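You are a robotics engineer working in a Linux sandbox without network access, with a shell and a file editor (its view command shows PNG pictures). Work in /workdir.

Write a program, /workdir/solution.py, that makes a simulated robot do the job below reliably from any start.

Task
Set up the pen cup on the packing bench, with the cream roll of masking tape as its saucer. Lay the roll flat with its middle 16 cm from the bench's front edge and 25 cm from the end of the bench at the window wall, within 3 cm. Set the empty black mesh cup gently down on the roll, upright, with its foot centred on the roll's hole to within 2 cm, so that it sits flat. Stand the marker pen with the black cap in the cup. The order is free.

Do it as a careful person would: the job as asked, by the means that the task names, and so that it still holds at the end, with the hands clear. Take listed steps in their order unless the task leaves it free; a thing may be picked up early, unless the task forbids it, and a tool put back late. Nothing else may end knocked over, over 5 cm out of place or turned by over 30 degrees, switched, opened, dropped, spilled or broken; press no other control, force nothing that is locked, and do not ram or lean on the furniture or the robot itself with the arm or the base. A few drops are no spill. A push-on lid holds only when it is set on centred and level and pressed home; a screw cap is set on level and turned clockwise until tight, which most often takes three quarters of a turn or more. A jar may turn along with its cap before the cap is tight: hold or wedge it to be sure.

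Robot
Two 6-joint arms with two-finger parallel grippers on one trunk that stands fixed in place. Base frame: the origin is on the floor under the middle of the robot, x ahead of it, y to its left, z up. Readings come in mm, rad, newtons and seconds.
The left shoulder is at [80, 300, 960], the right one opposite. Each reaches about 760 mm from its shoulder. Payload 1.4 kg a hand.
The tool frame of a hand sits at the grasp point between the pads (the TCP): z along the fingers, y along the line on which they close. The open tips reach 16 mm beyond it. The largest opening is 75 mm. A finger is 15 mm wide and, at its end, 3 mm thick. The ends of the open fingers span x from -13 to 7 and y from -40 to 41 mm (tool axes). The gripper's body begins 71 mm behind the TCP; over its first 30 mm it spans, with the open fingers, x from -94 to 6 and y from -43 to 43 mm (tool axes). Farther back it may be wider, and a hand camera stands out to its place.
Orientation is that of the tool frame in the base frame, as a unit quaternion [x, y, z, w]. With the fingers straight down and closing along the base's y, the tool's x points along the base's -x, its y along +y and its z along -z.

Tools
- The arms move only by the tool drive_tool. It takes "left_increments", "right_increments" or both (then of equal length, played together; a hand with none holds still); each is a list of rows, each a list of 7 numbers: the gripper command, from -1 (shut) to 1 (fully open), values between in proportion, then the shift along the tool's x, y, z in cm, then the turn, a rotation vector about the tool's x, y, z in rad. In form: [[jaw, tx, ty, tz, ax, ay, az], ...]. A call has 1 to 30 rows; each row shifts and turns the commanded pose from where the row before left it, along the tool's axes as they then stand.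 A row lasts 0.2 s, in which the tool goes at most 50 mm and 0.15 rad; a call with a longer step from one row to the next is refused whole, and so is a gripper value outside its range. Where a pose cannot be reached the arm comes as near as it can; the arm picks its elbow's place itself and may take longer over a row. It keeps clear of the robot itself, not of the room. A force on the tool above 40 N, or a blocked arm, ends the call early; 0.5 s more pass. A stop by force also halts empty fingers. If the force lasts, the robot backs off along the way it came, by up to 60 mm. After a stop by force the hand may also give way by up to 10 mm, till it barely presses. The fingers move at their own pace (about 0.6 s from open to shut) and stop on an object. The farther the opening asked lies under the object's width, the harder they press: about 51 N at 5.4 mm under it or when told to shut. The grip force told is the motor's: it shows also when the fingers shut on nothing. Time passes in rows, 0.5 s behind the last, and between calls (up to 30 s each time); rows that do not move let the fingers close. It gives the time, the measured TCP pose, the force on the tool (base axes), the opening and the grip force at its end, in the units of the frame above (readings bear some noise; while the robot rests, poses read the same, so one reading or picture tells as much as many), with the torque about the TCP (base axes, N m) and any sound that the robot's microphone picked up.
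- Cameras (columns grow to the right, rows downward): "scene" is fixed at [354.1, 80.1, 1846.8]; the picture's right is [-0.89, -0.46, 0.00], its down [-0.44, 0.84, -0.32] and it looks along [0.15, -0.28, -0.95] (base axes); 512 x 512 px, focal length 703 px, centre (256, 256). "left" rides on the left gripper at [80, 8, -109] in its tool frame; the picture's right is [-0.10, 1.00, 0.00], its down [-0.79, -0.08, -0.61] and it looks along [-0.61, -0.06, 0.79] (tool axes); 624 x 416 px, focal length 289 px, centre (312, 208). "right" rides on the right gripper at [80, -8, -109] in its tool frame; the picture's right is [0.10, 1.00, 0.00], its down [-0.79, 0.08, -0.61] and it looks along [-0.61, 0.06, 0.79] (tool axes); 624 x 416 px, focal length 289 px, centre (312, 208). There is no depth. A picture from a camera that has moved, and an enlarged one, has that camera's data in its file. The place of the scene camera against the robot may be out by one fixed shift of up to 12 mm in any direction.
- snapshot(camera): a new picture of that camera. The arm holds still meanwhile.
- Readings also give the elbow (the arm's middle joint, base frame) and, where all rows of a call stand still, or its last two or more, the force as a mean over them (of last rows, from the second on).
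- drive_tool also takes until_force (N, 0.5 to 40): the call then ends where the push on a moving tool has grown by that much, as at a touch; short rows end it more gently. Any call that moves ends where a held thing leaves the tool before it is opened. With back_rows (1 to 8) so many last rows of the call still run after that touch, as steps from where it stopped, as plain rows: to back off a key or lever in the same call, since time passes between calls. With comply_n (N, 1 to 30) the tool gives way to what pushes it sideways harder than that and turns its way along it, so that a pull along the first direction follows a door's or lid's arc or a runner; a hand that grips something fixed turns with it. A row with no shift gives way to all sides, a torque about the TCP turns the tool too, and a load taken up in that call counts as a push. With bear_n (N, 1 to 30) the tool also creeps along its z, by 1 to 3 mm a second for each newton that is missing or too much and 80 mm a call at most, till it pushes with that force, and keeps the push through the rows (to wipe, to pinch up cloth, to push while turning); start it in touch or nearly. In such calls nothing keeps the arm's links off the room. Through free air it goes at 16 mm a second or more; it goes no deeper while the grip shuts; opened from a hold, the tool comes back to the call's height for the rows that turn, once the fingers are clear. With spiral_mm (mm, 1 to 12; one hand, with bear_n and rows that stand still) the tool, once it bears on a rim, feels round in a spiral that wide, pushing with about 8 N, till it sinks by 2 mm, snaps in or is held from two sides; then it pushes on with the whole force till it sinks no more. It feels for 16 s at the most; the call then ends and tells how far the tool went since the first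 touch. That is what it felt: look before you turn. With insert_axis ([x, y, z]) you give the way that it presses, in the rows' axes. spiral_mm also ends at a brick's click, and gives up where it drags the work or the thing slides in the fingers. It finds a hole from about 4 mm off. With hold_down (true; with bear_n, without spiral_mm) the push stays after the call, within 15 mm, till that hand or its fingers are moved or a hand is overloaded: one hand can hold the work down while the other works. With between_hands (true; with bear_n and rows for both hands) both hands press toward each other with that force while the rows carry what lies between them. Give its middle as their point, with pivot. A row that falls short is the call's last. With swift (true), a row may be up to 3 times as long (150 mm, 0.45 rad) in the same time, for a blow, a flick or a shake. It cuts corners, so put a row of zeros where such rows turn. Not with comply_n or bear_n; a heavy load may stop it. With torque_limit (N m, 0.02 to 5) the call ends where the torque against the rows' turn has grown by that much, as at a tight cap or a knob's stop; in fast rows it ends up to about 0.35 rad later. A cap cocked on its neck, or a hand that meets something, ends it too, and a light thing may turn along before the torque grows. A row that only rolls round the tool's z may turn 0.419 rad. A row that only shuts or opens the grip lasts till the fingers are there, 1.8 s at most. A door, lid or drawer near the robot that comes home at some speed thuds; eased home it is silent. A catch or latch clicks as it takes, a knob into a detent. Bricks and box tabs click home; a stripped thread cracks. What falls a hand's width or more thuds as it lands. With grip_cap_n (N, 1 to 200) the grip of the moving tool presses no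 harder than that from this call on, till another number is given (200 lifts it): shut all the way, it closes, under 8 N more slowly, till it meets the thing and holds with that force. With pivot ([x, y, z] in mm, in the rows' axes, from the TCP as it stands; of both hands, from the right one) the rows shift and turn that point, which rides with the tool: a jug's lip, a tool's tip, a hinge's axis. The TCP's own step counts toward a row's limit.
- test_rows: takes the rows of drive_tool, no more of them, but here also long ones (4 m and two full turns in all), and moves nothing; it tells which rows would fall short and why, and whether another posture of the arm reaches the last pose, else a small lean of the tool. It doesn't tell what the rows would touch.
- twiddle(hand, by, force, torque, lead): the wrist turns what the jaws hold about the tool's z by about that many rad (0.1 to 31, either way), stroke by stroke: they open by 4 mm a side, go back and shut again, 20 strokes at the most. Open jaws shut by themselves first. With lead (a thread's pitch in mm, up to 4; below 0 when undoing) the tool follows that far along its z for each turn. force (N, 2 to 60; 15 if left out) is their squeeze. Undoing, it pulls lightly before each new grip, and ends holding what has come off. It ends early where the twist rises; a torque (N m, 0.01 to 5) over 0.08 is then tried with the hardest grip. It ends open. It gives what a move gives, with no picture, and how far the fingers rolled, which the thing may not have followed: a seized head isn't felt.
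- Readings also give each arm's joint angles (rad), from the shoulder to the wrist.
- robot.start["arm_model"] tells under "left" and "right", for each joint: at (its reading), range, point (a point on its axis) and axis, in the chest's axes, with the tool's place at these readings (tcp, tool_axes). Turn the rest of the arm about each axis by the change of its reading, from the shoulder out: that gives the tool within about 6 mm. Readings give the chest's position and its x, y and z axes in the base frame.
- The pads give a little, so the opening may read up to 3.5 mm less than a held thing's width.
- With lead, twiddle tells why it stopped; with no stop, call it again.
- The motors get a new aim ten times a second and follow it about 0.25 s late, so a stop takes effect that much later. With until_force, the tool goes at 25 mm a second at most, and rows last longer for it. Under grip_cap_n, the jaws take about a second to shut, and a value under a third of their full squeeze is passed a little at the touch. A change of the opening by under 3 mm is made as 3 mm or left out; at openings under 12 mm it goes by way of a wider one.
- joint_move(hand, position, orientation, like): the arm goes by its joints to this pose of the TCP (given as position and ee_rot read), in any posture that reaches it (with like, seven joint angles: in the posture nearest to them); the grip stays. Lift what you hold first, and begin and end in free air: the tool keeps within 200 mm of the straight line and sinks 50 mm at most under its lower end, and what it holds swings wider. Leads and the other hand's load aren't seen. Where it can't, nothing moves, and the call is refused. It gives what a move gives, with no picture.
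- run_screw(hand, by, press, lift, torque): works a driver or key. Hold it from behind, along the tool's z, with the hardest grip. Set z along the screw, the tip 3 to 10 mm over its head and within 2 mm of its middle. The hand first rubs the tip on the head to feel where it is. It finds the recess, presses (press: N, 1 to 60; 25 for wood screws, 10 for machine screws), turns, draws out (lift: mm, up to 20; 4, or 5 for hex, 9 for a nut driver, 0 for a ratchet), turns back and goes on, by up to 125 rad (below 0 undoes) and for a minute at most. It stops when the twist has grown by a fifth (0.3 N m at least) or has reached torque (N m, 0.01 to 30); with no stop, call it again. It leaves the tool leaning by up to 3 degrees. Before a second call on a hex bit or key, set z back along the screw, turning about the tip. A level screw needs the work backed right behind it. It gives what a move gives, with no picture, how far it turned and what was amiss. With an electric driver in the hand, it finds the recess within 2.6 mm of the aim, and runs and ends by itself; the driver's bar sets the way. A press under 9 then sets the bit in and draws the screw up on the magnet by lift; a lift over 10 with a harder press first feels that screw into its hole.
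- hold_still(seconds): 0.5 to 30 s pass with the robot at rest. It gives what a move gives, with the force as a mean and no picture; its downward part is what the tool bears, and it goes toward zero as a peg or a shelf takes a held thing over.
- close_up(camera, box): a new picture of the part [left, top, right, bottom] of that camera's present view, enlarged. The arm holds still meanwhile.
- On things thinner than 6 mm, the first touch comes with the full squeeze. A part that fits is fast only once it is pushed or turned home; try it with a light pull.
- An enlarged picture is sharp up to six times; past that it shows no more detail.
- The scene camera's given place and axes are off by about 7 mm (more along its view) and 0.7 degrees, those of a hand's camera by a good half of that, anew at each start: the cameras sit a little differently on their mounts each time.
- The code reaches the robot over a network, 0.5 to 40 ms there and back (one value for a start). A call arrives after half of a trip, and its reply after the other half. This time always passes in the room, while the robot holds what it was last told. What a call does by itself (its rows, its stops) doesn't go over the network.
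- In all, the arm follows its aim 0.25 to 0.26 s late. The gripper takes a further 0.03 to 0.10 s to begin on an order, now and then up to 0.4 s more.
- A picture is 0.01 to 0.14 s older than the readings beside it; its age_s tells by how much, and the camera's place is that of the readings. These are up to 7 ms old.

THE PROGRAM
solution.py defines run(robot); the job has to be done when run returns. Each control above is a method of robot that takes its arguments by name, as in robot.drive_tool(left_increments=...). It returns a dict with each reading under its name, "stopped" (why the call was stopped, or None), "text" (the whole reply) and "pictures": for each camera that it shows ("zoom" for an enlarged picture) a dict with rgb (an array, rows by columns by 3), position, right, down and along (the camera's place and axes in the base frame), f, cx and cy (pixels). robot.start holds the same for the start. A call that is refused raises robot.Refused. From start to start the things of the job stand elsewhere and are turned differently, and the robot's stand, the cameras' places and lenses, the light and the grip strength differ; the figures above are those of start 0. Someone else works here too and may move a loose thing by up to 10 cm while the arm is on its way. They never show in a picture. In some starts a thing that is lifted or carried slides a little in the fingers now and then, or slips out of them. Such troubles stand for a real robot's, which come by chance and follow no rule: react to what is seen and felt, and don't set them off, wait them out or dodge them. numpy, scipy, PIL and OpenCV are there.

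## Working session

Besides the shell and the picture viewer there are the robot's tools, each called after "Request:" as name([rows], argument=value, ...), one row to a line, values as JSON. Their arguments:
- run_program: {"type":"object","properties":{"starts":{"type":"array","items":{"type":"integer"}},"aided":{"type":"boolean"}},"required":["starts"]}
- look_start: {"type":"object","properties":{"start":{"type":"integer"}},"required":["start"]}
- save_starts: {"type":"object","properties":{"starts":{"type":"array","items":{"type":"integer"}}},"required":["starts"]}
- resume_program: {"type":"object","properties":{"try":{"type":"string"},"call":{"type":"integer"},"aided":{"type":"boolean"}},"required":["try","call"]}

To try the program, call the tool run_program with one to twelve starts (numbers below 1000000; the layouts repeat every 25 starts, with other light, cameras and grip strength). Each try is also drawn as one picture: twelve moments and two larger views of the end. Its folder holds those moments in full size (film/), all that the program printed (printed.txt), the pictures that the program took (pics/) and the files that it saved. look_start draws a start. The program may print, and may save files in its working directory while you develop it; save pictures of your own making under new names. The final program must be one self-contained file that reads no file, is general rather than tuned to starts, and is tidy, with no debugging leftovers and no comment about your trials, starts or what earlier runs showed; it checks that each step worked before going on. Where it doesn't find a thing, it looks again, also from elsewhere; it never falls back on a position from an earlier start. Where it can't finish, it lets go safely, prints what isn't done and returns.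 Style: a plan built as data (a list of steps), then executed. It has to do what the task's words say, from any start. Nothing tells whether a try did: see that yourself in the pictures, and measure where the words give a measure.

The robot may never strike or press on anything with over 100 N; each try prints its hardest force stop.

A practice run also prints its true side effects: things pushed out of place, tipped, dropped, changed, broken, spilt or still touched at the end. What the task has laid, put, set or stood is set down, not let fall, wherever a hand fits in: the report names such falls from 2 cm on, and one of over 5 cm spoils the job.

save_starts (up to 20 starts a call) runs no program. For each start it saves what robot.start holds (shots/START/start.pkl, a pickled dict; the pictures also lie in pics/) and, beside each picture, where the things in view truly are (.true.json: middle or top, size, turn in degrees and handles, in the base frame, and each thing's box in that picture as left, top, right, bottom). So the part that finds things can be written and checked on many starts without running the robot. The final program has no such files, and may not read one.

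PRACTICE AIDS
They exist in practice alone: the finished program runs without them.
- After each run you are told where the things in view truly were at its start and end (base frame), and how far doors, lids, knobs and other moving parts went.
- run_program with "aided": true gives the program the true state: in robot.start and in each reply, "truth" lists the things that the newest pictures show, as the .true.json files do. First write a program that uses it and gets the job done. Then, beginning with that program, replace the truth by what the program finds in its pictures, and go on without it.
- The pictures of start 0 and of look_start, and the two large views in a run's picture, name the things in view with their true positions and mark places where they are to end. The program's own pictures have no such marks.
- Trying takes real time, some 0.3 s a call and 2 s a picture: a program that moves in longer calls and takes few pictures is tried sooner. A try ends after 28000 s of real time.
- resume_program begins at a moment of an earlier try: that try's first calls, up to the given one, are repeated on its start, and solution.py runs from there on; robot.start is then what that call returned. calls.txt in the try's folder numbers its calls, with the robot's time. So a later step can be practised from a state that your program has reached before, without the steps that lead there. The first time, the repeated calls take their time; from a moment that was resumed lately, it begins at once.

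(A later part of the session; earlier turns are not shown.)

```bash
        pixels, normals, points = pixels[seen], normals[seen], points[seen]
        offset, size = self.nearest_edges(pixels, normals, cues[seen], reach)
        depth = (points - self.eye) @ self.axes[:, 2]
        slope = np.c_[self.f * normals, -np.sum(normals * (pixels - self.centre), 1)] / depth[:, None] @ self.axes.T
        return points, offset, np.clip((size - 0.1) / 0.15, 0, 1), slope

    def contrast(self, points, tangents, inward, cues, maps, gap):
        """For each set of edge points, how well the blurred cue maps fall across its edges."""
        pixels, normals = self.edge_frame(points, tangents, inward)
        inner, outer = (maps[(cues, *self.index(pixels + way * gap * normals))] for way in (-1, 1))
        return np.where(self.shows(pixels), np.clip(inner - outer, -0.3, 0.6), 0.1).mean(-1)

    def refine(self, guess, shift=10.0, swing=0.1):
        """Fits a thing's outline from a near guess; shift and swing (rad) say how far it is likely to be off."""
        thing = Thing(guess.shape, np.array(guess.middle, float), guess.axis)
        prior = np.diag(2.0 / np.r_[np.broadcast_to(shift, 3), np.broadcast_to(swing, 3)] ** 2)
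        drift = np.zeros(6)
        scale = self.scale(thing.middle)
        widest = int(np.clip(4 * scale, 4, 10))
        for reach in (widest, widest, 4, 3, 2, 2):
            points, tangents, inward, cues = outline(thing, self.eye)
            frame = eye_frames(thing.middle, thing.axis, self.eye)
            pulled = self.pull(thing.middle + points @ frame, tangents @ frame, inward @ frame, cues, reach)
            if pulled is None:
                return Thing(guess.shape, guess.middle, guess.axis)
            seen, offset, weight, slope = pulled
            rows = np.c_[slope, np.cross(seen - thing.middle, slope)]
            step = robust_step(rows, offset, weight, prior, drift, max(1.0, reach / 3))
            thing.middle, thing.axis, drift = thing.middle + step[:3], turn(step[3:]) @ thing.axis, drift + step
        thing.share = len(seen) / len(points)
        matched = np.abs(offset - rows @ step) < np.clip(0.6 * scale, 1.0, 1.8)
        thing.quality = float(np.mean(weight * matched)) * min(1.0, thing.share / 0.4)
        return thing

    def search(self, shape, middles, axes, shift=10.0, swing=0.1):
        """The best fit that starts from any of these many places."""
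        if shape is PEN:
            pixels = self.project(middles - 5 * axes)
            white = self.shows(pixels) & (self.cues[PALE][self.index(pixels)] > 0.4)
            if white.any():
                middles, axes = middles[white], axes[white]
        sample = Thing(shape, middles.mean(0), axes[0])
        model = outline(sample, self.eye)
        gap = max(1.5, 3.2 * self.scale(sample.middle))
        maps = np.stack([cv2.GaussianBlur(cue, (0, 0), gap / 2) for cue in self.cues])
        for size, keep in ((14, 6000), (48, 600), (len(model[0]), 600)):
            points, tangents, inward, cues = (column[np.linspace(0, len(column) - 1, size).astype(int)]
                                              for column in model)
            scores = []
            for k in range(0, len(middles), 4000):
                frames = eye_frames(middles[k:k + 4000], axes[k:k + 4000], self.eye)
                scores.append(self.contrast(middles[k:k + 4000, None] + points @ frames, tangents @ frames,
                                            inward @ frames, cues, maps, gap))
            order = np.argsort(-np.concatenate(scores))[:keep]
            middles, axes = middles[order], axes[order]
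        fits = []
        while len(middles) and len(fits) < 10:
            fits.append(self.refine(Thing(shape, middles[0], axes[0]), shift, swing))
            apart = np.linalg.norm(middles - middles[0], axis=1) + 40 * np.linalg.norm(axes - axes[0], axis=1) > 7
            middles, axes = middles[apart], axes[apart]
        best = max(fits, key=lambda fit: fit.quality * fit.share ** 0.3)
        return max(best, self.refine(best, shift, swing), key=lambda fit: fit.quality)

    def search_near(self, guess, spread, swing=0.04, count=20000):
        """The best fit about a guess that may be off by this spread along each base axis."""
        middles = guess.middle + RANDOM.normal(size=(count, 3)) * spread
        axes = unit(guess.axis + RANDOM.normal(size=(count, 3)) * swing)
        return self.search(guess.shape, middles, axes, swing=2 * swing)


def strewn(shape, centre, reach, tilts, count, lift=(0.0, 0.0)):
    """Random places on the bench within reach of a centre, with the axis tilted within a range (degrees)."""
    tilt, yaw = np.radians(RANDOM.uniform(*tilts, count)), RANDOM.uniform(0, 2 * np.pi, count)
    axes = np.c_[np.sin(tilt) * np.cos(yaw), np.sin(tilt) * np.sin(yaw), np.cos(tilt)]
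    heights = BENCH_TOP + half_height(shape, axes) + RANDOM.uniform(*lift, count)
    return np.c_[centre[:2] + RANDOM.uniform(-reach, reach, (count, 2)), heights], axes


E
cat > src/2_hand.py <<'E'
# ---------------------------------------------------------------- the arms

UPPER_ARM, FOREARM, ELBOW_BEND, WRIST_LINK = 264.0, 252.1, 0.24, 74.0
WRIST = np.array([-44.0, 0.0, -166.5])
FULL_OPENING = 75.0
FINGER_TIP = np.array([[6, 0, 16], [6, 3, 16], [-6, 0, 16], [-6, 3, 16]], float)
FINGER_BLADE = np.array([[6, 7, -11], [-22, 6, -2], [6, 14, -27], [-40, 12, -25], [6, 21, -42], [6, 25, -58],
                         [6, 0, -58], [-60, 18, -45], [-60, 0, -45], [-90, 22, -60], [-90, 0, -60]], float)
PALM = np.array([[x, y, z] for x in (8, -44, -94) for y in (-48, 0, 48) for z in (-62, -92)], float)
HOUSING = np.array([[x, y, z] for x, y in ((-10, 0), (-44, 34), (-44, -34), (-78, 0)) for z in (-125, -165, -205)]
                   + [[-135, 0, -165], [-135, 0, -205]], float)
CAMERA = np.array([[x, y, z] for x in (74, 108) for y in (-23, 23) for z in (-100, -136)] + [[35, 0, -128]], float)


@dataclass
class Pose:
    """The place and the axes (columns) of a tool, or of many."""
    at: np.ndarray
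    axes: np.ndarray

    def __getitem__(self, index):
        return Pose(self.at[index], self.axes[index])

    def moved(self, shift):
        return Pose(self.at + shift, self.axes)

    def carry(self, points):
        """Points given in the tool's frame, in the base frame."""
        return self.at[..., None, :] + points @ np.swapaxes(self.axes, -1, -2)

    @property
    def heading(self):
        """The level direction in which the fingers lean, or would if they were raised."""
        return unit(np.cross(self.axes[..., 1], UP))


def line(start, end, share):
    return Pose(start.at + np.outer(share, end.at - start.at),
                turn(np.outer(share, rotvec_of(end.axes @ start.axes.T))) @ start.axes)


def both_fingers(points, opening):
    points = points + [0, opening / 2, 0]
    return points, points * [1, -1, 1]


def finger_edges(opening):
    """The fingers' outline as the hand's camera sees it: points, tangents and inward directions."""
    strokes = (((6, 0.6, 14.4), (6, 1.9, 14.4), 3, (0, 0, -1)), ((6, 2.8, 12.4), (6, 7.2, -12.1), 10, (0, -1, 0)),
               ((6, 7.2, -12.1), (6, 20, -42.7), 10, (0, -1, 0)), ((-8, -0.3, 12.3), (-40, 1, -25.7), 12, (0, 1, 0)))
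    points = np.concatenate([np.linspace(a, b, n) for a, b, n, _ in strokes])
    tangents = np.concatenate([np.tile(unit(np.subtract(b, a)), (n, 1)) for a, b, n, _ in strokes])
    inward = np.concatenate([np.tile(way, (n, 1)) for _, _, n, way in strokes])
    return (np.concatenate(both_fingers(points, opening)), np.concatenate(both_fingers(tangents, 0)),
            np.concatenate(both_fingers(inward, 0)))


class Hand:
    """One arm. Its poses are told in the scene camera's frame; aim and read are in the robot's own."""

    def __init__(self, robot, name):
        self.robot, self.name = robot, name
        self.side = 1 if name == "left" else -1
        self.base = np.array(robot.start["chest position"]) + [60, 300 * self.side, 0]
        self.bias, self.twist, self.matched = np.zeros(3), np.eye(3), False
        self.mounts, self.wood = [], None
        self.jaw, self.load, self.parked = 1.0, None, False
        self.note(robot.start)
        self.aim = self.read
        self.make_view(robot.start["pictures"][name])

    def note(self, reply):
        self.read = Pose(np.array(reply[self.name + "_position"], float),
                         Rotation.from_quat(reply[self.name + "_ee_rot"]).as_matrix())
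        self.opening = reply[self.name + "_opening"]
        self.elbow = np.array(reply[self.name + "_elbow"], float)

    @property
    def pose(self):
        return Pose(self.read.at - self.bias, self.read.axes @ self.twist)

    def as_read(self, pose):
        return Pose(pose.at + self.bias, pose.axes @ self.twist.T)

    def outward(self, point):
        return unit(level(point - self.base))

    def joint_slack(self, read):
        """How far poses keep from the arm's limits, in mm of reach or hundredths of a rad."""
        wrist = read.at + read.axes @ WRIST - self.base
        out = unit(level(wrist))
        x, z = read.axes[..., 0], read.axes[..., 2]
        swing = np.arcsin(np.clip(np.sum(z * np.cross(UP, out), -1), -1, 1))
        pitch = np.arctan2(np.sum(z * out, -1), z[..., 2]) % (2 * np.pi)
        unrolled = np.cos(pitch)[..., None] * out - np.sin(pitch)[..., None] * UP
        roll = np.arctan2(np.sum(x * np.cross(z, unrolled), -1), np.sum(x * unrolled, -1))
        ahead = np.sum(wrist * out, -1) - 20 - WRIST_LINK * np.sin(pitch)
        above = wrist[..., 2] - WRIST_LINK * np.cos(pitch)
        stretch = np.hypot(ahead, above)
        fold = np.arccos(np.clip((stretch ** 2 - UPPER_ARM ** 2 - FOREARM ** 2) / (2 * UPPER_ARM * FOREARM), -1, 1))
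        shoulder = np.arctan2(ahead, above) - np.arctan2(FOREARM * np.sin(fold), UPPER_ARM + FOREARM * np.cos(fold))
        angles = np.min([1.536 - np.abs(pitch - shoulder - fold - ELBOW_BEND), 1.536 - np.abs(swing),
                         2.059 - np.abs(roll), 2.7 - fold, shoulder + 0.75], 0)
        return np.minimum(UPPER_ARM + FOREARM - stretch, 100 * angles)

    def slack(self, pose):
        return self.joint_slack(self.as_read(pose))

    # -- moving

    def play(self, rows):
        reply = self.robot.drive_tool(**{self.name + "_increments": np.array(rows, float).tolist()})
        self.note(reply)
        self.parked = False
        if reply["stopped"]:
            self.aim = self.read
            raise Trouble(f"the {self.name} hand was stopped: {reply['stopped']}")

    def drive(self, aims, pace):
        """Leads the aim through these poses (as read), easing in and out, at most pace mm a row."""
        places = np.array([self.aim.at, *aims.at])
        turns = Rotation.from_matrix([self.aim.axes, *aims.axes])
        effort = np.maximum(np.linalg.norm(np.diff(places, axis=0), axis=1) / pace,
                            (turns[1:] * turns[:-1].inv()).magnitude() / 0.11)
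        clock = np.r_[0, np.cumsum(effort + 1e-6)]
        count = int(np.ceil(clock[-1])) + (2 if clock[-1] > 1.5 else 0)
        speeds = np.minimum(1, np.minimum(np.arange(1, count + 1), np.arange(count, 0, -1)) / 3)
        times = np.minimum(np.cumsum(speeds) / speeds.sum(), 1) * clock[-1]
        steps = Pose(np.transpose([np.interp(times, clock, column) for column in places.T]),
                     Slerp(clock, turns)(times).as_matrix())
        for _ in range(30):
            beyond = self.joint_slack(steps) < 1
            steps.at[beyond] -= unit(steps.at[beyond] + steps.axes[beyond] @ WRIST - self.base)
        if beyond.any():
            raise Trouble(f"the {self.name} arm can't reach that far")
        for first in range(0, count, 30):
            rows = []
            for k in range(first, min(count, first + 30)):
                back = self.aim.axes.T
                rows.append([self.jaw, *(back @ (steps.at[k] - self.aim.at) / 10), *rotvec_of(back @ steps.axes[k])])
                self.aim = steps[k]
            self.play(rows)

    def follow(self, path, pace=30.0):
        self.drive(self.as_read(path), pace)

    def nudge(self, shift, swing=np.zeros(3), pace=8.0):
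        self.drive(Pose(np.array([self.aim.at + shift]), np.array([turn(swing) @ self.aim.axes])), pace)

    def reach(self, pose, within=2.0, pace=10.0, tries=5):
        """Goes straight to a near pose, and trims the aim until the soft joints have really got there."""
        for attempt in range(tries):
            miss, swing = pose.at - self.pose.at, rotvec_of(pose.axes @ self.pose.axes.T)
            if norm(miss) < within and norm(swing) < 0.012 * within:
                return
            if attempt and norm(self.aim.at - self.read.at) > 24:
                break
            self.nudge(miss, swing, pace)
        if norm(pose.at - self.pose.at) > within + 7:
            raise Trouble(f"the {self.name} hand doesn't get where it is sent")

    def sink(self, pose, beyond):
        """Comes down on a pose in short steps, and at most so far beyond it. Tells how far above the pose
        something held it up, or None."""
        sunk, lost = 0.0, []
        for _ in range(30):
            miss = pose.at - self.pose.at
            left = beyond - miss[2]
            if left < 0.7:
                return None
            step = float(np.clip(-miss[2] - 9, 3.5, 12)) if beyond else min(left, max(3.5, left - 6), 12)
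            height = self.read.at[2]
            self.nudge(np.clip(0.6 * level(miss), -2, 2) - step * UP, pace=5.0)
            gone = height - self.read.at[2]
            if sunk > 3:
                lost.append(step - gone)
            sunk += gone
            if max(sum(lost[-2:]), sum(lost[-3:])) > 4.8 or self.read.at[2] - self.aim.at[2] > 24:
                self.nudge(4 * UP)
                return self.pose.at[2] - pose.at[2]
        raise Trouble(f"the {self.name} hand doesn't come down")

    def set_jaw(self, opening):
        self.jaw = 2 * opening / FULL_OPENING - 1
        self.play([[self.jaw, 0, 0, 0, 0, 0, 0]] * 2)

    # -- what it is made of and what it holds

    def hull(self, opening=None):
        """Points of the hand in the tool's frame: the finger tips, and all the rest."""
        opening = self.opening if opening is None else opening
        return (np.concatenate(both_fingers(FINGER_TIP, opening)),
                np.concatenate([*both_fingers(FINGER_BLADE, opening), PALM, HOUSING, CAMERA]))

    def hold(self, thing):
        pose = self.pose
        self.load = Thing(thing.shape, pose.axes.T @ (thing.middle - pose.at), pose.axes.T @ thing.axis)

    @property
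    def held(self):
        pose = self.pose
        return Thing(self.load.shape, pose.at + pose.axes @ self.load.middle, pose.axes @ self.load.axis)

    def hide_from(self, view):
        """Masks this arm in the scene camera's view."""
        pose = self.pose
        margin = (6 if self.matched else 25) * view.scale(pose.at)
        fingers = np.concatenate(both_fingers(np.r_[FINGER_TIP, FINGER_BLADE], self.opening))
        for part in (fingers, np.r_[PALM, HOUSING], CAMERA):
            view.hide(pose.carry(part), margin)
        wrist = pose.carry(WRIST[None])[0]
        view.hide([wrist, wrist - WRIST_LINK * pose.axes[:, 2], self.elbow - self.bias], margin + 40 * view.scale(wrist))

    # -- its camera

    def look(self):
        return self.make_view(self.robot.snapshot(camera=self.name)["pictures"][self.name])

    def make_view(self, picture):
        view = View(picture, self.wood)
        self.wood = view.wood
        if len(self.mounts) < 5 and self.opening > 30 and self.load is None:
            self.find_mount(view)
        mount = np.median(self.mounts, 0) if self.mounts else np.zeros(3)
        pose, back = self.pose, self.read.axes.T
        view.eye = pose.at + pose.axes @ (back @ (view.eye - self.read.at) - mount)
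        view.axes = pose.axes @ back @ view.axes
        for finger in both_fingers(np.r_[FINGER_TIP, FINGER_BLADE], self.opening):
            view.hide(pose.carry(finger))
        view.hide(pose.carry(np.r_[PALM, [[6, -45, -52], [6, 45, -52]]]))
        return view

    def find_mount(self, view):
        """Measures how the camera sits, from where its picture shows the open fingers."""
        points, tangents, inward = finger_edges(self.opening)
        points, tangents, inward = self.read.carry(points), tangents @ self.read.axes.T, inward @ self.read.axes.T
        cues = np.full(len(points), DARK)
        shifts = RANDOM.normal(size=(5000, 3)) * 4.5
        maps = cv2.GaussianBlur(view.cues[DARK], (0, 0), 1.5)[None]
        shift = shifts[view.contrast(points + shifts[:, None], tangents, inward, cues, maps, 3).argmax()]
        for reach in (6, 4, 3, 2, 2):
            _, offset, weight, slope = view.pull(points + shift, tangents, inward, cues, reach)
            shift = shift + robust_step(slope, offset, weight, np.eye(3) / 30, shift, 1.0)
        if np.mean(weight * (np.abs(offset) < 1.2)) > 0.72:
            self.mounts.append(self.read.axes.T @ shift)

    def match(self, seen, known):
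        """Corrects this arm's frame so that a thing seen by its camera falls where it is known to be."""
        pose = self.pose
        swing = swing_onto(seen.axis, known.axis)
        self.bias = self.bias + pose.at + swing @ (seen.middle - pose.at) - known.middle
        self.twist = self.read.axes.T @ swing @ pose.axes
        self.matched = True


E
cat > src/3_bench.py <<'E'
# ---------------------------------------------------------------- the bench and the room over it

CELL, CLUTTER_HEIGHT, WALL_GAP = 5.0, 75.0, 115.0


def find_corner(view):
    """The front corner of the bench at the window wall, and the directions (back, along) away from it."""
    wood = ((view.warm > -0.17) & (view.light > -0.7)).astype(np.uint8)
    wood = cv2.morphologyEx(wood, cv2.MORPH_OPEN, np.ones((5, 5), np.uint8))
    contours = cv2.findContours(wood, cv2.RETR_EXTERNAL, cv2.CHAIN_APPROX_NONE)[0]
    if not contours:
        return None
    pixels = max(contours, key=cv2.contourArea)[:, 0].astype(float)
    pixels = pixels[view.shows(pixels)]
    points = view.on_plane(pixels, BENCH_TOP)
    points = points[np.linalg.norm(points - view.eye, axis=1) < 1800]
    if len(points) < 100:
        return None
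    best = None
    for yaw in np.radians(np.arange(-20, 20.1, 0.2)):
        ways = turn(yaw * UP)[:, :2].T
        depth = points @ ways.T
        edges = np.percentile(depth, 2, axis=0)
        on_edge = np.abs(depth - edges - 1) < 2.5
        if best is None or on_edge.sum() > best[0].sum():
            best = on_edge, depth, ways
    on_edge, depth, ways = best
    corner = BENCH_TOP * UP
    for k, way in enumerate(ways):
        if on_edge[:, k].sum() < 25 or np.ptp(depth[on_edge[:, k], 1 - k]) < 70:
            return None
        edge = np.median(depth[on_edge[:, k], k]) - 0.5 / view.scale(points.mean(0))
        # From outside an edge, the wood ends at the lower side of the slab.
        outside = max(0.0, edge - view.eye @ way)
        corner = corner + way * (edge + outside * SLAB / (view.eye[2] - BENCH_TOP))
    return corner, ways


class Bench:
    """The bench's corner, the things of the job, and a map of whatever else stands about."""

    def __init__(self, corner, ways):
        self.corner, self.ways = corner, ways
        self.things = {}
        cells = np.stack(np.meshgrid(np.arange(130), np.arange(150), indexing="ij"), -1)
        self.cells = corner + (cells + 0.5) * CELL @ ways
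        self.free = np.full(self.cells.shape[:2], 1000.0)
        self.bare = np.zeros(self.cells.shape[:2])

    def spot(self, back, along):
        return self.corner + np.array([back, along]) @ self.ways

    def local(self, points):
        return (points - self.corner) @ self.ways.T

    def map_clutter(self, view):
        """Marks what is neither wood, nor flat white paper, nor a thing of the job."""
        seen = view.shows(view.project(self.cells))
        for thing in self.things.values():
            view.hide(thing.skin(), 4)
        pixels = view.project(self.cells)
        warm, light = view.warm[view.index(pixels)], view.light[view.index(pixels)]
        other = view.shows(pixels) & ((warm < -0.3) | (light < -0.6))
        paper = cv2.dilate((other & (light > 0.3)).astype(np.uint8), np.ones((3, 3), np.uint8)) > 0
        standing = cv2.morphologyEx((other & ~paper).astype(np.uint8), cv2.MORPH_OPEN, np.ones((3, 3), np.uint8))
        self.free = cv2.distanceTransform(1 - standing, cv2.DIST_L2, 5) * CELL
        bare = np.pad((seen & ~paper & (standing == 0)).astype(np.uint8), 1)
        self.bare = cv2.distanceTransform(bare, cv2.DIST_L2, 5)[1:-1, 1:-1] * CELL

    @staticmethod
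    def gap(points, thing):
        """The level distance of points from a thing."""
        half = level(thing.axis) * thing.shape.length / 2
        offset = level(points - thing.middle)
        share = np.clip(offset @ half / max(half @ half, 1e-6), -1, 1)
        return np.linalg.norm(offset - share[..., None] * half, axis=-1) - thing.shape.radius

    def lack(self, points, margin, without=(), floor=None):
        """How much higher each set of points would have to be to clear everything by the margin; floor is
        the margin over the bare bench where it is another."""
        local = self.local(points)
        need = np.where(local.min(-1) > -margin, BENCH_TOP + (margin if floor is None else floor), 0.0)
        cell = np.clip((local / CELL).astype(int), 0, np.array(self.free.shape) - 1)
        crowded = (self.free[cell[..., 0], cell[..., 1]] < margin) & (local.min(-1) > 0)
        need = np.where(crowded, BENCH_TOP + CLUTTER_HEIGHT + margin, need)
        for shape, thing in self.things.items():
            if shape not in without:
                need = np.where(self.gap(points, thing) < margin, np.maximum(need, thing.top + margin), need)
        need = np.where(local[..., 1] < -WALL_GAP, 2000.0, need)
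        return (need - points[..., 2]).max(-1)

    def crowding(self, points, without=(), floor=None):
        """A cost for each set of points that grows as it comes close to something; infinite if it touches."""
        return sum(np.where(self.lack(points, margin, without, floor) > 0, cost, 0.0)
                   for margin, cost in ((3, np.inf), (8, 25), (14, 10), (22, 4)))

    def free_spots(self, shape, room):
        """Places with this much bare bench round them, away from the other things and from the roll's place."""
        spots = self.cells[::4, ::4][self.bare[::4, ::4] > room]
        clear = np.linalg.norm(spots - self.spot(FROM_FRONT, FROM_END), axis=1) > ROLL.radius + room
        for other, thing in self.things.items():
            if other is not shape:
                clear &= self.gap(spots, thing) > room
        return spots[clear]

    def route(self, hand, start, end, margin, without=()):
        """A path between two poses that keeps the hand and its load clear, low where it can, and in reach."""
        points = np.concatenate([*hand.hull(), *([hand.load.skin()] if hand.load else [])])
        share = np.linspace(0, 1, 25)
        out = hand.outward((start.at + end.at) / 2)
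        aside = np.cross(UP, out)
        bends = [a * out + b * aside + c * UP for a in (0, -60, -120, 60) for b in (0, -80, 80) for c in (0, -30)]
        best = np.inf, None
        for bend in bends:
            for timing in (1.0, 0.5, 2.0):
                path = Pose(line(start, end, share).at + np.outer(np.sin(np.pi * share), bend),
                            line(start, end, share ** timing).axes)
                lack = np.maximum(self.lack(path.carry(points), margin, without), 0)
                run = np.r_[0, np.cumsum(np.linalg.norm(np.diff(level(path.at), axis=0), axis=1) + 2)]
                lift = (lack - 1.2 * np.abs(run[:, None] - run)).max(1)
                path = path.moved(np.outer(lift, UP))
                slack = hand.slack(path).min()
                cost = run[-1] + 4 * lift.max() + 60 * lift[[0, -1]].any() + 5 * max(0, 8 - slack) + 20 * (timing != 1)
                if slack > 2 and cost < best[0]:
                    best = cost, path
        if best[1] is None:
            raise Trouble(f"there is no clear way for the {hand.name} hand")
        path = best[1]
        return Pose(np.array([*path.at, end.at]), np.array([*path.axes, end.axes]))


# ---------------------------------------------------------------- ways to take a thing and to put it down

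@dataclass
class Grasp:
    """A way to hold a thing, from which the tool's pose follows for any place of the thing."""
    tilt: float     # of the fingers from the thing's axis (roll, cup) or from straight down (pen)
    turn: float     # about the thing's axis
    side: int       # which wall, or towards which end of the pen the camera stands
    offset: float = 0.0  # of the grip on the pen from its middle

    def pose(self, thing):
        return self.on_pen(thing) if thing.shape is PEN else self.on_wall(thing)

    def on_wall(self, thing):
        """One finger inside and one outside, with the part that dips in centred on the wall's tangent."""
        wall, depth = (46.5, 19.0) if thing.shape is ROLL else (37.5, 21.0 - 4 * self.tilt)
        ahead = turn(self.turn * thing.axis) @ swing_onto(UP, thing.axis)[:, 0]
        across = np.cross(thing.axis, ahead)
        sin, cos = np.sin(self.tilt), np.cos(self.tilt)
        fingers = sin * ahead - cos * thing.axis
        back = -depth * sin / cos
        front = 12 * cos + (depth - 12 * sin) * np.tan(np.radians(42) - self.tilt)
        corner = thing.along(thing.shape.length / 2 - depth) + self.side * wall * across - (back + front) / 2 * ahead
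        axes = np.c_[np.cross(across, fingers), across, fingers]
        return Pose(corner - axes @ FINGER_TIP[0], axes)

    def on_pen(self, thing):
        """Across the barrel, with the finger tips just over the bench."""
        way = self.side * thing.axis
        across = unit(np.cross(-UP, way))
        frame = turn(self.turn * way) @ np.c_[way, across, np.cross(way, across)]
        depth = PEN.radius - 1.5 - PEN_OPENING / 2 * abs(np.sin(self.turn)) * 0.8
        lowest = 16 * np.cos(self.tilt) + 6 * abs(np.sin(self.tilt))
        at = thing.middle - (self.offset + 9 * np.sin(self.tilt)) * way + (depth - lowest) * frame[:, 2]
        return Pose(at, frame @ turn([0, self.tilt, 0]))


PEN_OPENING, PEN_GRIP = 36.0, 44.0
OPENING = {ROLL: 50.0, CUP: 40.0, PEN: PEN_OPENING}
WIDTH = {ROLL: (13.0, 26.0), CUP: (1.2, 14.0), PEN: (11.0, 22.0)}
HOVER = 36.0


def grasps(shape, to_stand):
    """All ways to hold a thing, each with a cost. A pen that is to stand is held at an end, cap away if it can be."""
    if shape is PEN:
        return [(Grasp(np.radians(tilt), np.radians(roll), side, PEN_GRIP if to_stand else 0.0),
                 1.6 * abs(roll) + 0.3 * abs(tilt - 8) + to_stand * (1.2 * max(0, -tilt) + 35 * (side < 0)))
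                for tilt in range(-14 if to_stand else -30, 31, 4) for roll in range(-16, 17, 4) for side in (1, -1)]
    best, steepest = (30, 46) if shape is ROLL else (38, 72)
    return [(Grasp(np.radians(tilt), np.radians(heading), side), 0.8 * abs(tilt - best) + (side < 0))
            for tilt in range(14, steepest + 1, 2) for heading in range(0, 360, 10) for side in (1, -1)]


def strain(hand, pose, lift):
    """A cost for each pose that the arm has to reach, also lifted: infinite if it can't, high if it hardly can."""
    slack = np.minimum(hand.slack(pose), hand.slack(pose.moved(lift * UP)) + 3)
    askew = 1 - np.sum(pose.heading * hand.outward(pose.at), -1)
    return np.where(slack < 6, np.inf, 1.5 * np.maximum(0, 16 - slack) + 4 * askew)


@dataclass
class Placing:
    """How a held thing is to end: its point anchor at the spot and its direction up vertical (both given in
    the tool's frame), after coming down from so much higher."""
    anchor: np.ndarray
    up: np.ndarray
    spot: np.ndarray
    lift: float

    def best(self, bench, hand, shape, near=None):
        """The cheapest pose of the tool for it, and its cost."""
        axes = turn(np.outer(np.radians(np.arange(0, 360, 5)), UP)) @ swing_onto(self.up, UP)
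        if near is not None:
            axes = (swing_onto(near.axes @ self.up, UP) @ near.axes)[None]
        poses = Pose(self.spot - axes @ self.anchor, axes)
        cost = strain(hand, poses, self.lift)
        if near is None and np.isfinite(cost).any():
            cost = cost + bench.crowding(poses.carry(hand.hull(OPENING[shape])[1]), {shape, CUP} if shape is PEN else {shape})
        return poses[cost.argmin()], cost.min()


def flat_on(spot):
    """Makes the placing that stands a held roll or cup, or lays a held pen, on a spot."""
    def placing(load, was_up):
        if load.shape is PEN:
            up = unit(was_up - (was_up @ load.axis) * load.axis)
            return Placing(load.middle - PEN.radius * up, up, spot, HOVER)
        return Placing(load.along(-load.shape.length / 2), load.axis, spot, HOVER + 8)
    return placing


def into(cup):
    """Makes the placing that stands a held pen in the cup, leaning away enough to keep the camera off the bench."""
    def placing(load, _):
        down = np.sign(load.axis @ load.middle) * load.axis
        lean = np.radians(3) + max(0.0, -np.arcsin(down[2]))
        up = turn([0, lean, 0]) @ -down
        anchor = load.middle + (PEN.length - CUP.length) / 2 * down
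        return Placing(anchor, up, cup.foot + (2 + CUP.length / 2 * np.cos(lean)) * UP, CUP.length + 22)
    return placing


E
cat > src/4_job.py <<'E'
# ---------------------------------------------------------------- the job

RESTS = {  # how each thing may have come to rest: range of its tilt, range of its height over the bench, samples
    ROLL: (((0, 0), (0, 0), 50000), ((4, 25), (0, 0), 250000)),
    CUP: (((0, 0), (0, 25), 50000), ((4, 35), (0, 8), 300000), ((90, 90), (0, 0), 300000)),
    PEN: (((90, 90), (0, 0), 900000), ((70, 110), (0, 25), 1500000)),
}


def tilted(heading, tilt):
    """The tool's axes with the fingers raised by tilt from straight down towards a level heading."""
    across = np.cross(UP, heading)
    fingers = np.sin(tilt) * heading - np.cos(tilt) * UP
    return np.c_[np.cross(across, fingers), across, fingers]


class Job:
    def __init__(self, robot):
        self.robot = robot
        self.right, self.left = Hand(robot, "right"), Hand(robot, "left")
        self.hands = self.right, self.left
        self.bench = None
        self.scene_shift = np.zeros(3)
        self.wood = None
        self.pen_stands = False

    @property
    def things(self):
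        return self.bench.things

    # -- looking

    def scene(self, box=None):
        """The scene camera's view, or a part of it enlarged, with the arms masked."""
        if box is None:
            picture = self.robot.snapshot(camera="scene")["pictures"]["scene"]
        else:
            picture = self.robot.close_up(camera="scene", box=box)["pictures"]["zoom"]
        view = View(picture, self.wood)
        view.eye = view.eye + self.scene_shift
        self.wood = self.wood or view.wood
        for hand in self.hands:
            hand.hide_from(view)
        return view

    def close_up(self, view, point, size=85.0):
        half = max(43, int(size * view.scale(point)))
        x, y = np.clip(view.project(point), half, [view.width - half, view.height - half]).astype(int).tolist()
        return self.scene([x - half, y - half, x + half, y + half])

    def mask_cup(self, view, shape):
        if shape is ROLL and CUP in self.things:
            view.hide(self.things[CUP].skin(), 2)

    def seek(self, view, shape, centre, reach, confirm):
        """Looks for a thing resting anywhere near a centre, in its likeliest ways of resting first."""
        for tilts, lift, count in RESTS[shape]:
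            places = strewn(shape, centre, reach, tilts, max(20000, int(count * (reach / 330) ** 2)), lift)
            found = confirm(view.search(shape, *places, shift=(10, 10, 6), swing=0.03 if tilts[1] == 0 else 0.1))
            if found.sure and abs(found.middle[2] - half_height(shape, found.axis) - BENCH_TOP) < 45:
                return found
        return None

    def seek_in_scene(self, view, shape):
        def confirm(rough):
            if rough.quality < 0.6 * shape.sure:
                return rough
            close = self.close_up(view, rough.middle)
            self.mask_cup(close, shape)
            return close.search_near(rough, (1.5, 1.5, 5), 0.02, 2000)

        self.mask_cup(view, shape)
        return self.seek(view, shape, self.bench.spot(250, 270), 330, confirm)

    def seek_by_hand(self, shape):
        """Looks for a thing with the hands' cameras, from several places."""
        for hand, back, along in ((self.right, 130, 110), (self.right, 300, 130), (self.right, 200, 300),
                                  (self.left, 110, 420), (self.left, 260, 330)):
            spot = self.bench.spot(back, along)
            out = hand.outward(spot)
            try:
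                self.travel(hand, Pose(spot - 130 * out + 175 * UP, tilted(out, np.radians(32))), 40)
            except Trouble:
                continue
            view = hand.look()
            self.mask_cup(view, shape)
            found = self.seek(view, shape, spot, 150, lambda rough: view.search_near(rough, 3.0))
            self.park(hand)
            if found:
                return found
        return None

    def find_bench(self):
        found = find_corner(self.scene())
        for hand in self.hands:
            found = found or find_corner(hand.look())
        if found is None:
            raise Trouble("the bench's edges are not to be seen")
        self.bench = Bench(*found)
        view = self.scene()
        roll = self.seek_in_scene(view, ROLL)
        if roll and roll.tilt < 0.1:
            # The roll's known size tells how high the camera is over the bench.
            self.scene_shift = (BENCH_TOP + ROLL.length / 2 - roll.middle[2]) * UP
            self.bench = Bench(*(find_corner(self.scene()) or found))

    def find_pen_in_cup(self, view):
        cup, count = self.things[CUP], 60000
        ends = [cup.along(height) + level(unit(level(RANDOM.normal(size=(count, 3)))) * 30
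                                          * RANDOM.uniform(size=(count, 1)) ** 0.4) for height in (-45, 49)]
        rising = unit(ends[1] - ends[0])
        axes = rising * RANDOM.choice([-1, 1], (count, 1))
        pen = self.close_up(view, cup.middle, 100).search(PEN, ends[0] + rising * PEN.length / 2, axes, 3.0, 0.05)
        return pen if pen.quality > 0.4 else None

    def survey(self):
        """Takes the hands out of the way and finds everything anew."""
        for hand in self.hands:
            self.park(hand)
        if self.bench is None:
            self.find_bench()
        known, self.bench.things = self.things, {}
        self.pen_stands = False
        try:
            for shape in (CUP, ROLL, PEN):
                view = self.scene()
                found = self.seek_in_scene(view, shape)
                if found is None and shape is PEN:
                    found = self.find_pen_in_cup(view)
                    self.pen_stands = found is not None
                found = found or self.seek_by_hand(shape)
                if found is None:
                    raise Trouble(f"the {shape.name} is not to be found")
                self.things[shape] = self.settled(found)
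        finally:
            self.bench.things = {**known, **self.things}
        self.bench.map_clutter(view)

    @staticmethod
    def settled(thing):
        """A thing that is all but level is level; one that is all but on the bench is on it."""
        axis, middle = thing.axis, thing.middle.copy()
        if thing.tilt < np.radians(3.5):
            axis = UP
        elif abs(axis[2]) < 0.12:
            axis = unit(level(axis))
        rest = BENCH_TOP + half_height(thing.shape, axis)
        for height in (rest, rest + ROLL.length):
            if abs(middle[2] - height) < 11:
                middle[2] = height
        return Thing(thing.shape, middle, axis, thing.quality, thing.share)

    def recheck(self, shapes):
        """Checks in the scene camera, as far as the arms let it see, that things are where they were, and
        follows those that were moved. Tells which of them it saw."""
        view, saw = self.scene(), set()
        for hand in self.hands:
            if hand.load:
                view.hide(hand.held.skin(), 5)
        for shape in sorted(shapes, key=lambda s: s is not CUP):
            if shape is ROLL and not any(hand.load and hand.load.shape is CUP for hand in self.hands):
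                self.mask_cup(view, shape)
            known = self.things[shape]
            fit = view.refine(known, (5, 5, 0.5), (0.01, 0.01, 0.1))
            if not fit.sure:
                moved = self.seek(view, shape, known.middle, 120, lambda rough: rough)
                if moved is None or moved.quality < shape.sure + 0.1 or moved.share < 0.5:
                    if fit.share > 0.7:
                        raise Trouble(f"the {shape.name} is no longer where it was")
                    continue
                fit = view.refine(self.settled(moved), (5, 5, 0.5), (0.01, 0.01, 0.1))
            saw.add(shape)
            if norm(fit.middle - known.middle) > 4 or angle_between(fit.axis, known.axis) > 0.1:
                print(f"the {shape.name} has been moved by {norm(fit.middle - known.middle):.0f} mm")
                self.things[shape] = self.settled(fit)
        return saw

    def sight(self, hand, shape, spread):
        """Finds a resting thing in a hand's camera."""
        view, known = hand.look(), self.things[shape]
        self.mask_cup(view, shape)
        seen = view.search_near(known, (spread, spread, min(spread, 7.0)), 0.04 if spread > 5 else 0.02)
        if not seen.sure:
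            places = strewn(shape, known.middle, 120, np.degrees([known.tilt] * 2), 600000 if shape is PEN else 60000,
                            (-8, 8))
            seen = view.search_near(view.search(shape, *places), 3.0)
        if not seen.sure:
            raise Trouble(f"the {hand.name} hand doesn't see the {shape.name}")
        return seen

    def home_in(self, hand, shape, spread, trust):
        """Ties the hand's frame to a thing if it is seen within trust of its known place. If not, the thing
        has been moved: it is followed, and False is told."""
        seen, known = self.sight(hand, shape, spread), self.things[shape]
        if norm(seen.middle - known.middle) < trust and angle_between(seen.axis, known.axis) < 0.17:
            hand.match(seen, known)
            return True
        print(f"the {shape.name} has been moved by {norm(seen.middle - known.middle):.0f} mm")
        self.things[shape] = self.settled(seen)
        return False

    def check_load(self, hand):
        """Makes sure that the thing is still in the fingers, and measures how it sits there now."""
        shape = hand.load.shape
        if hand.opening < WIDTH[shape][0]:
            raise Trouble(f"the {shape.name} has slipped out of the fingers")
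        view = hand.look()
        seen = view.search_near(hand.held, 2.5, 0.03, 6000)
        if seen.quality < 0.8 * shape.sure:
            seen = view.search_near(hand.held, 8.0, 0.15, 60000)
        if seen.quality >= 0.8 * shape.sure:
            hand.hold(seen)
        return view

    # -- moving about

    def travel(self, hand, end, margin, pace=32.0):
        without = {hand.load.shape} if hand.load else ()
        hand.follow(self.bench.route(hand, hand.pose, end, margin, without), pace)

    def raised(self, hand, pose, margin):
        """The pose, lifted as far as is needed to keep the hand and its load clear of everything."""
        points = np.concatenate([*hand.hull(), *([hand.load.skin()] if hand.load else [])])
        without = {hand.load.shape} if hand.load else ()
        return pose.moved(max(0.0, self.bench.lack(pose.carry(points), margin, without)) * UP)

    def park(self, hand):
        if hand.parked:
            return
        axes = tilted(np.array([1.0, 0, 0]), 0.5)
        rest = Pose(hand.base + [250, -10 * hand.side, 45] - hand.bias, axes @ hand.twist)
        if self.bench is None:
            risen = hand.pose.moved(max(0.0, BENCH_TOP + 125 - hand.pose.at[2]) * UP)
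            hand.follow(Pose(np.array([risen.at, rest.at]), np.array([risen.axes, rest.axes])))
        else:
            self.travel(hand, rest, 22)
        if norm(hand.read.at - hand.aim.at) > 9:
            hand.aim = hand.read
        hand.parked = True

    # -- taking and putting

    def choose(self, shape, placing_for, hands, to_stand):
        """The cheapest hand and grasp with which the thing can be both taken and put."""
        thing = self.things[shape]
        ways = grasps(shape, to_stand)
        each = [grasp.pose(thing) for grasp, _ in ways]
        poses = Pose(np.array([pose.at for pose in each]), np.array([pose.axes for pose in each]))
        best = np.inf, None, None
        for hand in hands:
            costs = np.array([cost for _, cost in ways]) + strain(hand, poses, HOVER + 6)
            able = np.flatnonzero(np.isfinite(costs))
            tips, rest = hand.hull(OPENING[shape])
            costs[able] += self.bench.crowding(poses[able].carry(rest), {shape}, 8.0)
            costs[able] += self.bench.crowding(poses[able].carry(tips), {shape}, -5.0)
            for k in np.argsort(costs):
                if costs[k] >= best[0]:
                    break
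                back = poses.axes[k].T
                load = Thing(shape, back @ (thing.middle - poses.at[k]), back @ thing.axis)
                cost = costs[k] + placing_for(load, back @ UP).best(self.bench, hand, shape)[1]
                if cost < best[0]:
                    best = cost, hand, ways[k][0]
        return best[1:]

    def stand_off(self, hand, thing, pose):
        """A pose short of a grasp from which the camera shows the whole thing."""
        if thing.shape is PEN:
            return pose.moved(70 * UP - 20 * hand.outward(pose.at) - 25 * pose.heading)
        tilt = min(angle_between(pose.axes[:, 2], -UP), np.radians(48))
        back, up = (55, 65) if thing.shape is ROLL else (95, 42)
        return Pose(pose.at - back * pose.heading + up * UP, tilted(pose.heading, tilt))

    def approach(self, shape, placing_for, to_stand):
        """Brings a hand over a thing, by sight. Tells the hand and the pose for the grasp."""
        hands = self.hands if shape is PEN else (self.right,)
        for _ in range(4):
            hand, grasp = self.choose(shape, placing_for, hands, to_stand)
            if hand is None:
                hand, grasp = self.choose(shape, placing_for, self.hands, to_stand)
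            if hand is None:
                raise Trouble(f"no hand can take the {shape.name} where it is")
            other = self.left if hand is self.right else self.right
            self.park(other)
            if not hand.matched and other.matched:
                hand.bias = other.bias.copy()
            hand.set_jaw(OPENING[shape])
            thing, margin = self.things[shape], 22 if hand.matched else 35
            self.travel(hand, self.raised(hand, self.stand_off(hand, thing, grasp.pose(thing)), margin), margin)
            saw = self.recheck(self.things)
            if self.things[shape] is not thing:
                continue
            if not self.home_in(hand, shape, 8.0 if hand.matched else 18.0, 20 if hand.matched and shape not in saw else 65):
                continue
            grasp = self.choose(shape, placing_for, (hand,), to_stand)[1]
            if grasp is None:
                continue
            pose = grasp.pose(thing)
            over = pose.moved(HOVER * (UP if shape is PEN else thing.axis))
            self.travel(hand, over, 12, 16.0)
            hand.reach(over, 4.0)
            if self.home_in(hand, shape, 4.0, 14):
                return hand, pose, over
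        raise Trouble(f"the {shape.name} doesn't stay put")

    def take(self, shape, placing_for, to_stand=False):
        hand, pose, over = self.approach(shape, placing_for, to_stand)
        thing = self.things[shape]
        hand.reach(Pose((pose.at + 3 * over.at) / 4, pose.axes), 2.0)
        if shape is PEN or thing.tilt < 0.1:
            short = hand.sink(pose, 0.0)
        else:
            hand.reach(pose)
            short = None
        if (short or 0) > 6:
            raise Trouble(f"the fingers met something over the {shape.name}")
        if not self.home_in(hand, shape, 2.5, 9):
            raise Trouble(f"the {shape.name} is not between the fingers")
        miss = pose.at - hand.pose.at
        if norm(level(miss)) > 2.5:
            hand.reach(Pose(hand.pose.at + level(miss), pose.axes), 2.0, tries=3)
        if short is None and miss[2] < -1.5:
            hand.sink(pose, 0.0)
        hand.set_jaw(0.0)
        low, high = WIDTH[shape]
        if not low < hand.opening < high:
            raise Trouble(f"the fingers missed the {shape.name}")
        hand.hold(thing)
        was_up = hand.pose.axes.T @ UP
        hand.reach(hand.pose.moved(22 * UP), 5.0, 6.0)
        self.check_load(hand)
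        return hand, was_up

    def carry(self, hand, placing, margin=16.0):
        """Brings the load low over its place."""
        pose, cost = placing.best(self.bench, hand, hand.load.shape)
        if not np.isfinite(cost):
            raise Trouble(f"the {hand.load.shape.name} can't be put down as it is held")
        over = self.raised(hand, pose.moved(20 * UP), margin + 4)
        self.travel(hand, over, margin, 16.0)
        hand.reach(over, 4.0)

    def lower(self, hand, placing):
        """Lowers the load until its place bears it."""
        shape = hand.load.shape
        pose, _ = placing.best(self.bench, hand, shape, near=hand.pose)
        hand.reach(Pose(level(pose.at) + max(hand.pose.at[2], pose.at[2] + 16) * UP, pose.axes), 2.0)
        short = hand.sink(pose, 12.0)
        if (short or 0) > 12:
            raise Trouble(f"the {shape.name} met something on its way down")

    def release(self, hand):
        """Opens the fingers and draws them off what they held."""
        thing = hand.held
        self.things[thing.shape], hand.load = thing, None
        if thing.shape is PEN and abs(thing.axis[2]) > 0.7:
            hand.set_jaw(60.0)
            hand.reach(hand.pose.moved(8 * UP - 75 * hand.pose.heading), 8.0)
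        else:
            hand.set_jaw(hand.opening + 20)
            hand.reach(hand.pose.moved(HOVER * UP), 6.0, 6.0)

    def shift(self, shape, spot_of):
        """Takes a thing and puts it down flat at the spot that spot_of tells."""
        hand, was_up = self.take(shape, lambda load, up: flat_on(spot_of())(load, up))
        others = set(self.things) - {shape}
        self.recheck(others)
        for _ in range(3):
            spot = spot_of()
            self.carry(hand, flat_on(spot)(hand.load, was_up))
            self.check_load(hand)
            self.recheck(others)
            if norm(spot_of() - spot) < 15:
                self.lower(hand, flat_on(spot_of())(hand.load, was_up))
                self.release(hand)
                return
        raise Trouble(f"the place for the {shape.name} doesn't stay put")

    def make_safe(self):
        """After trouble: puts down what a hand still holds, and draws the fingers clear."""
        for hand in self.hands:
            if hand.parked:
                continue
            try:
                if hand.load and hand.opening >= WIDTH[hand.load.shape][0]:
                    drop = hand.held.skin()[:, 2].min() - BENCH_TOP
                    hand.sink(hand.pose.moved(-drop * UP), 12.0)
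                    self.release(hand)
                else:
                    if hand.load:
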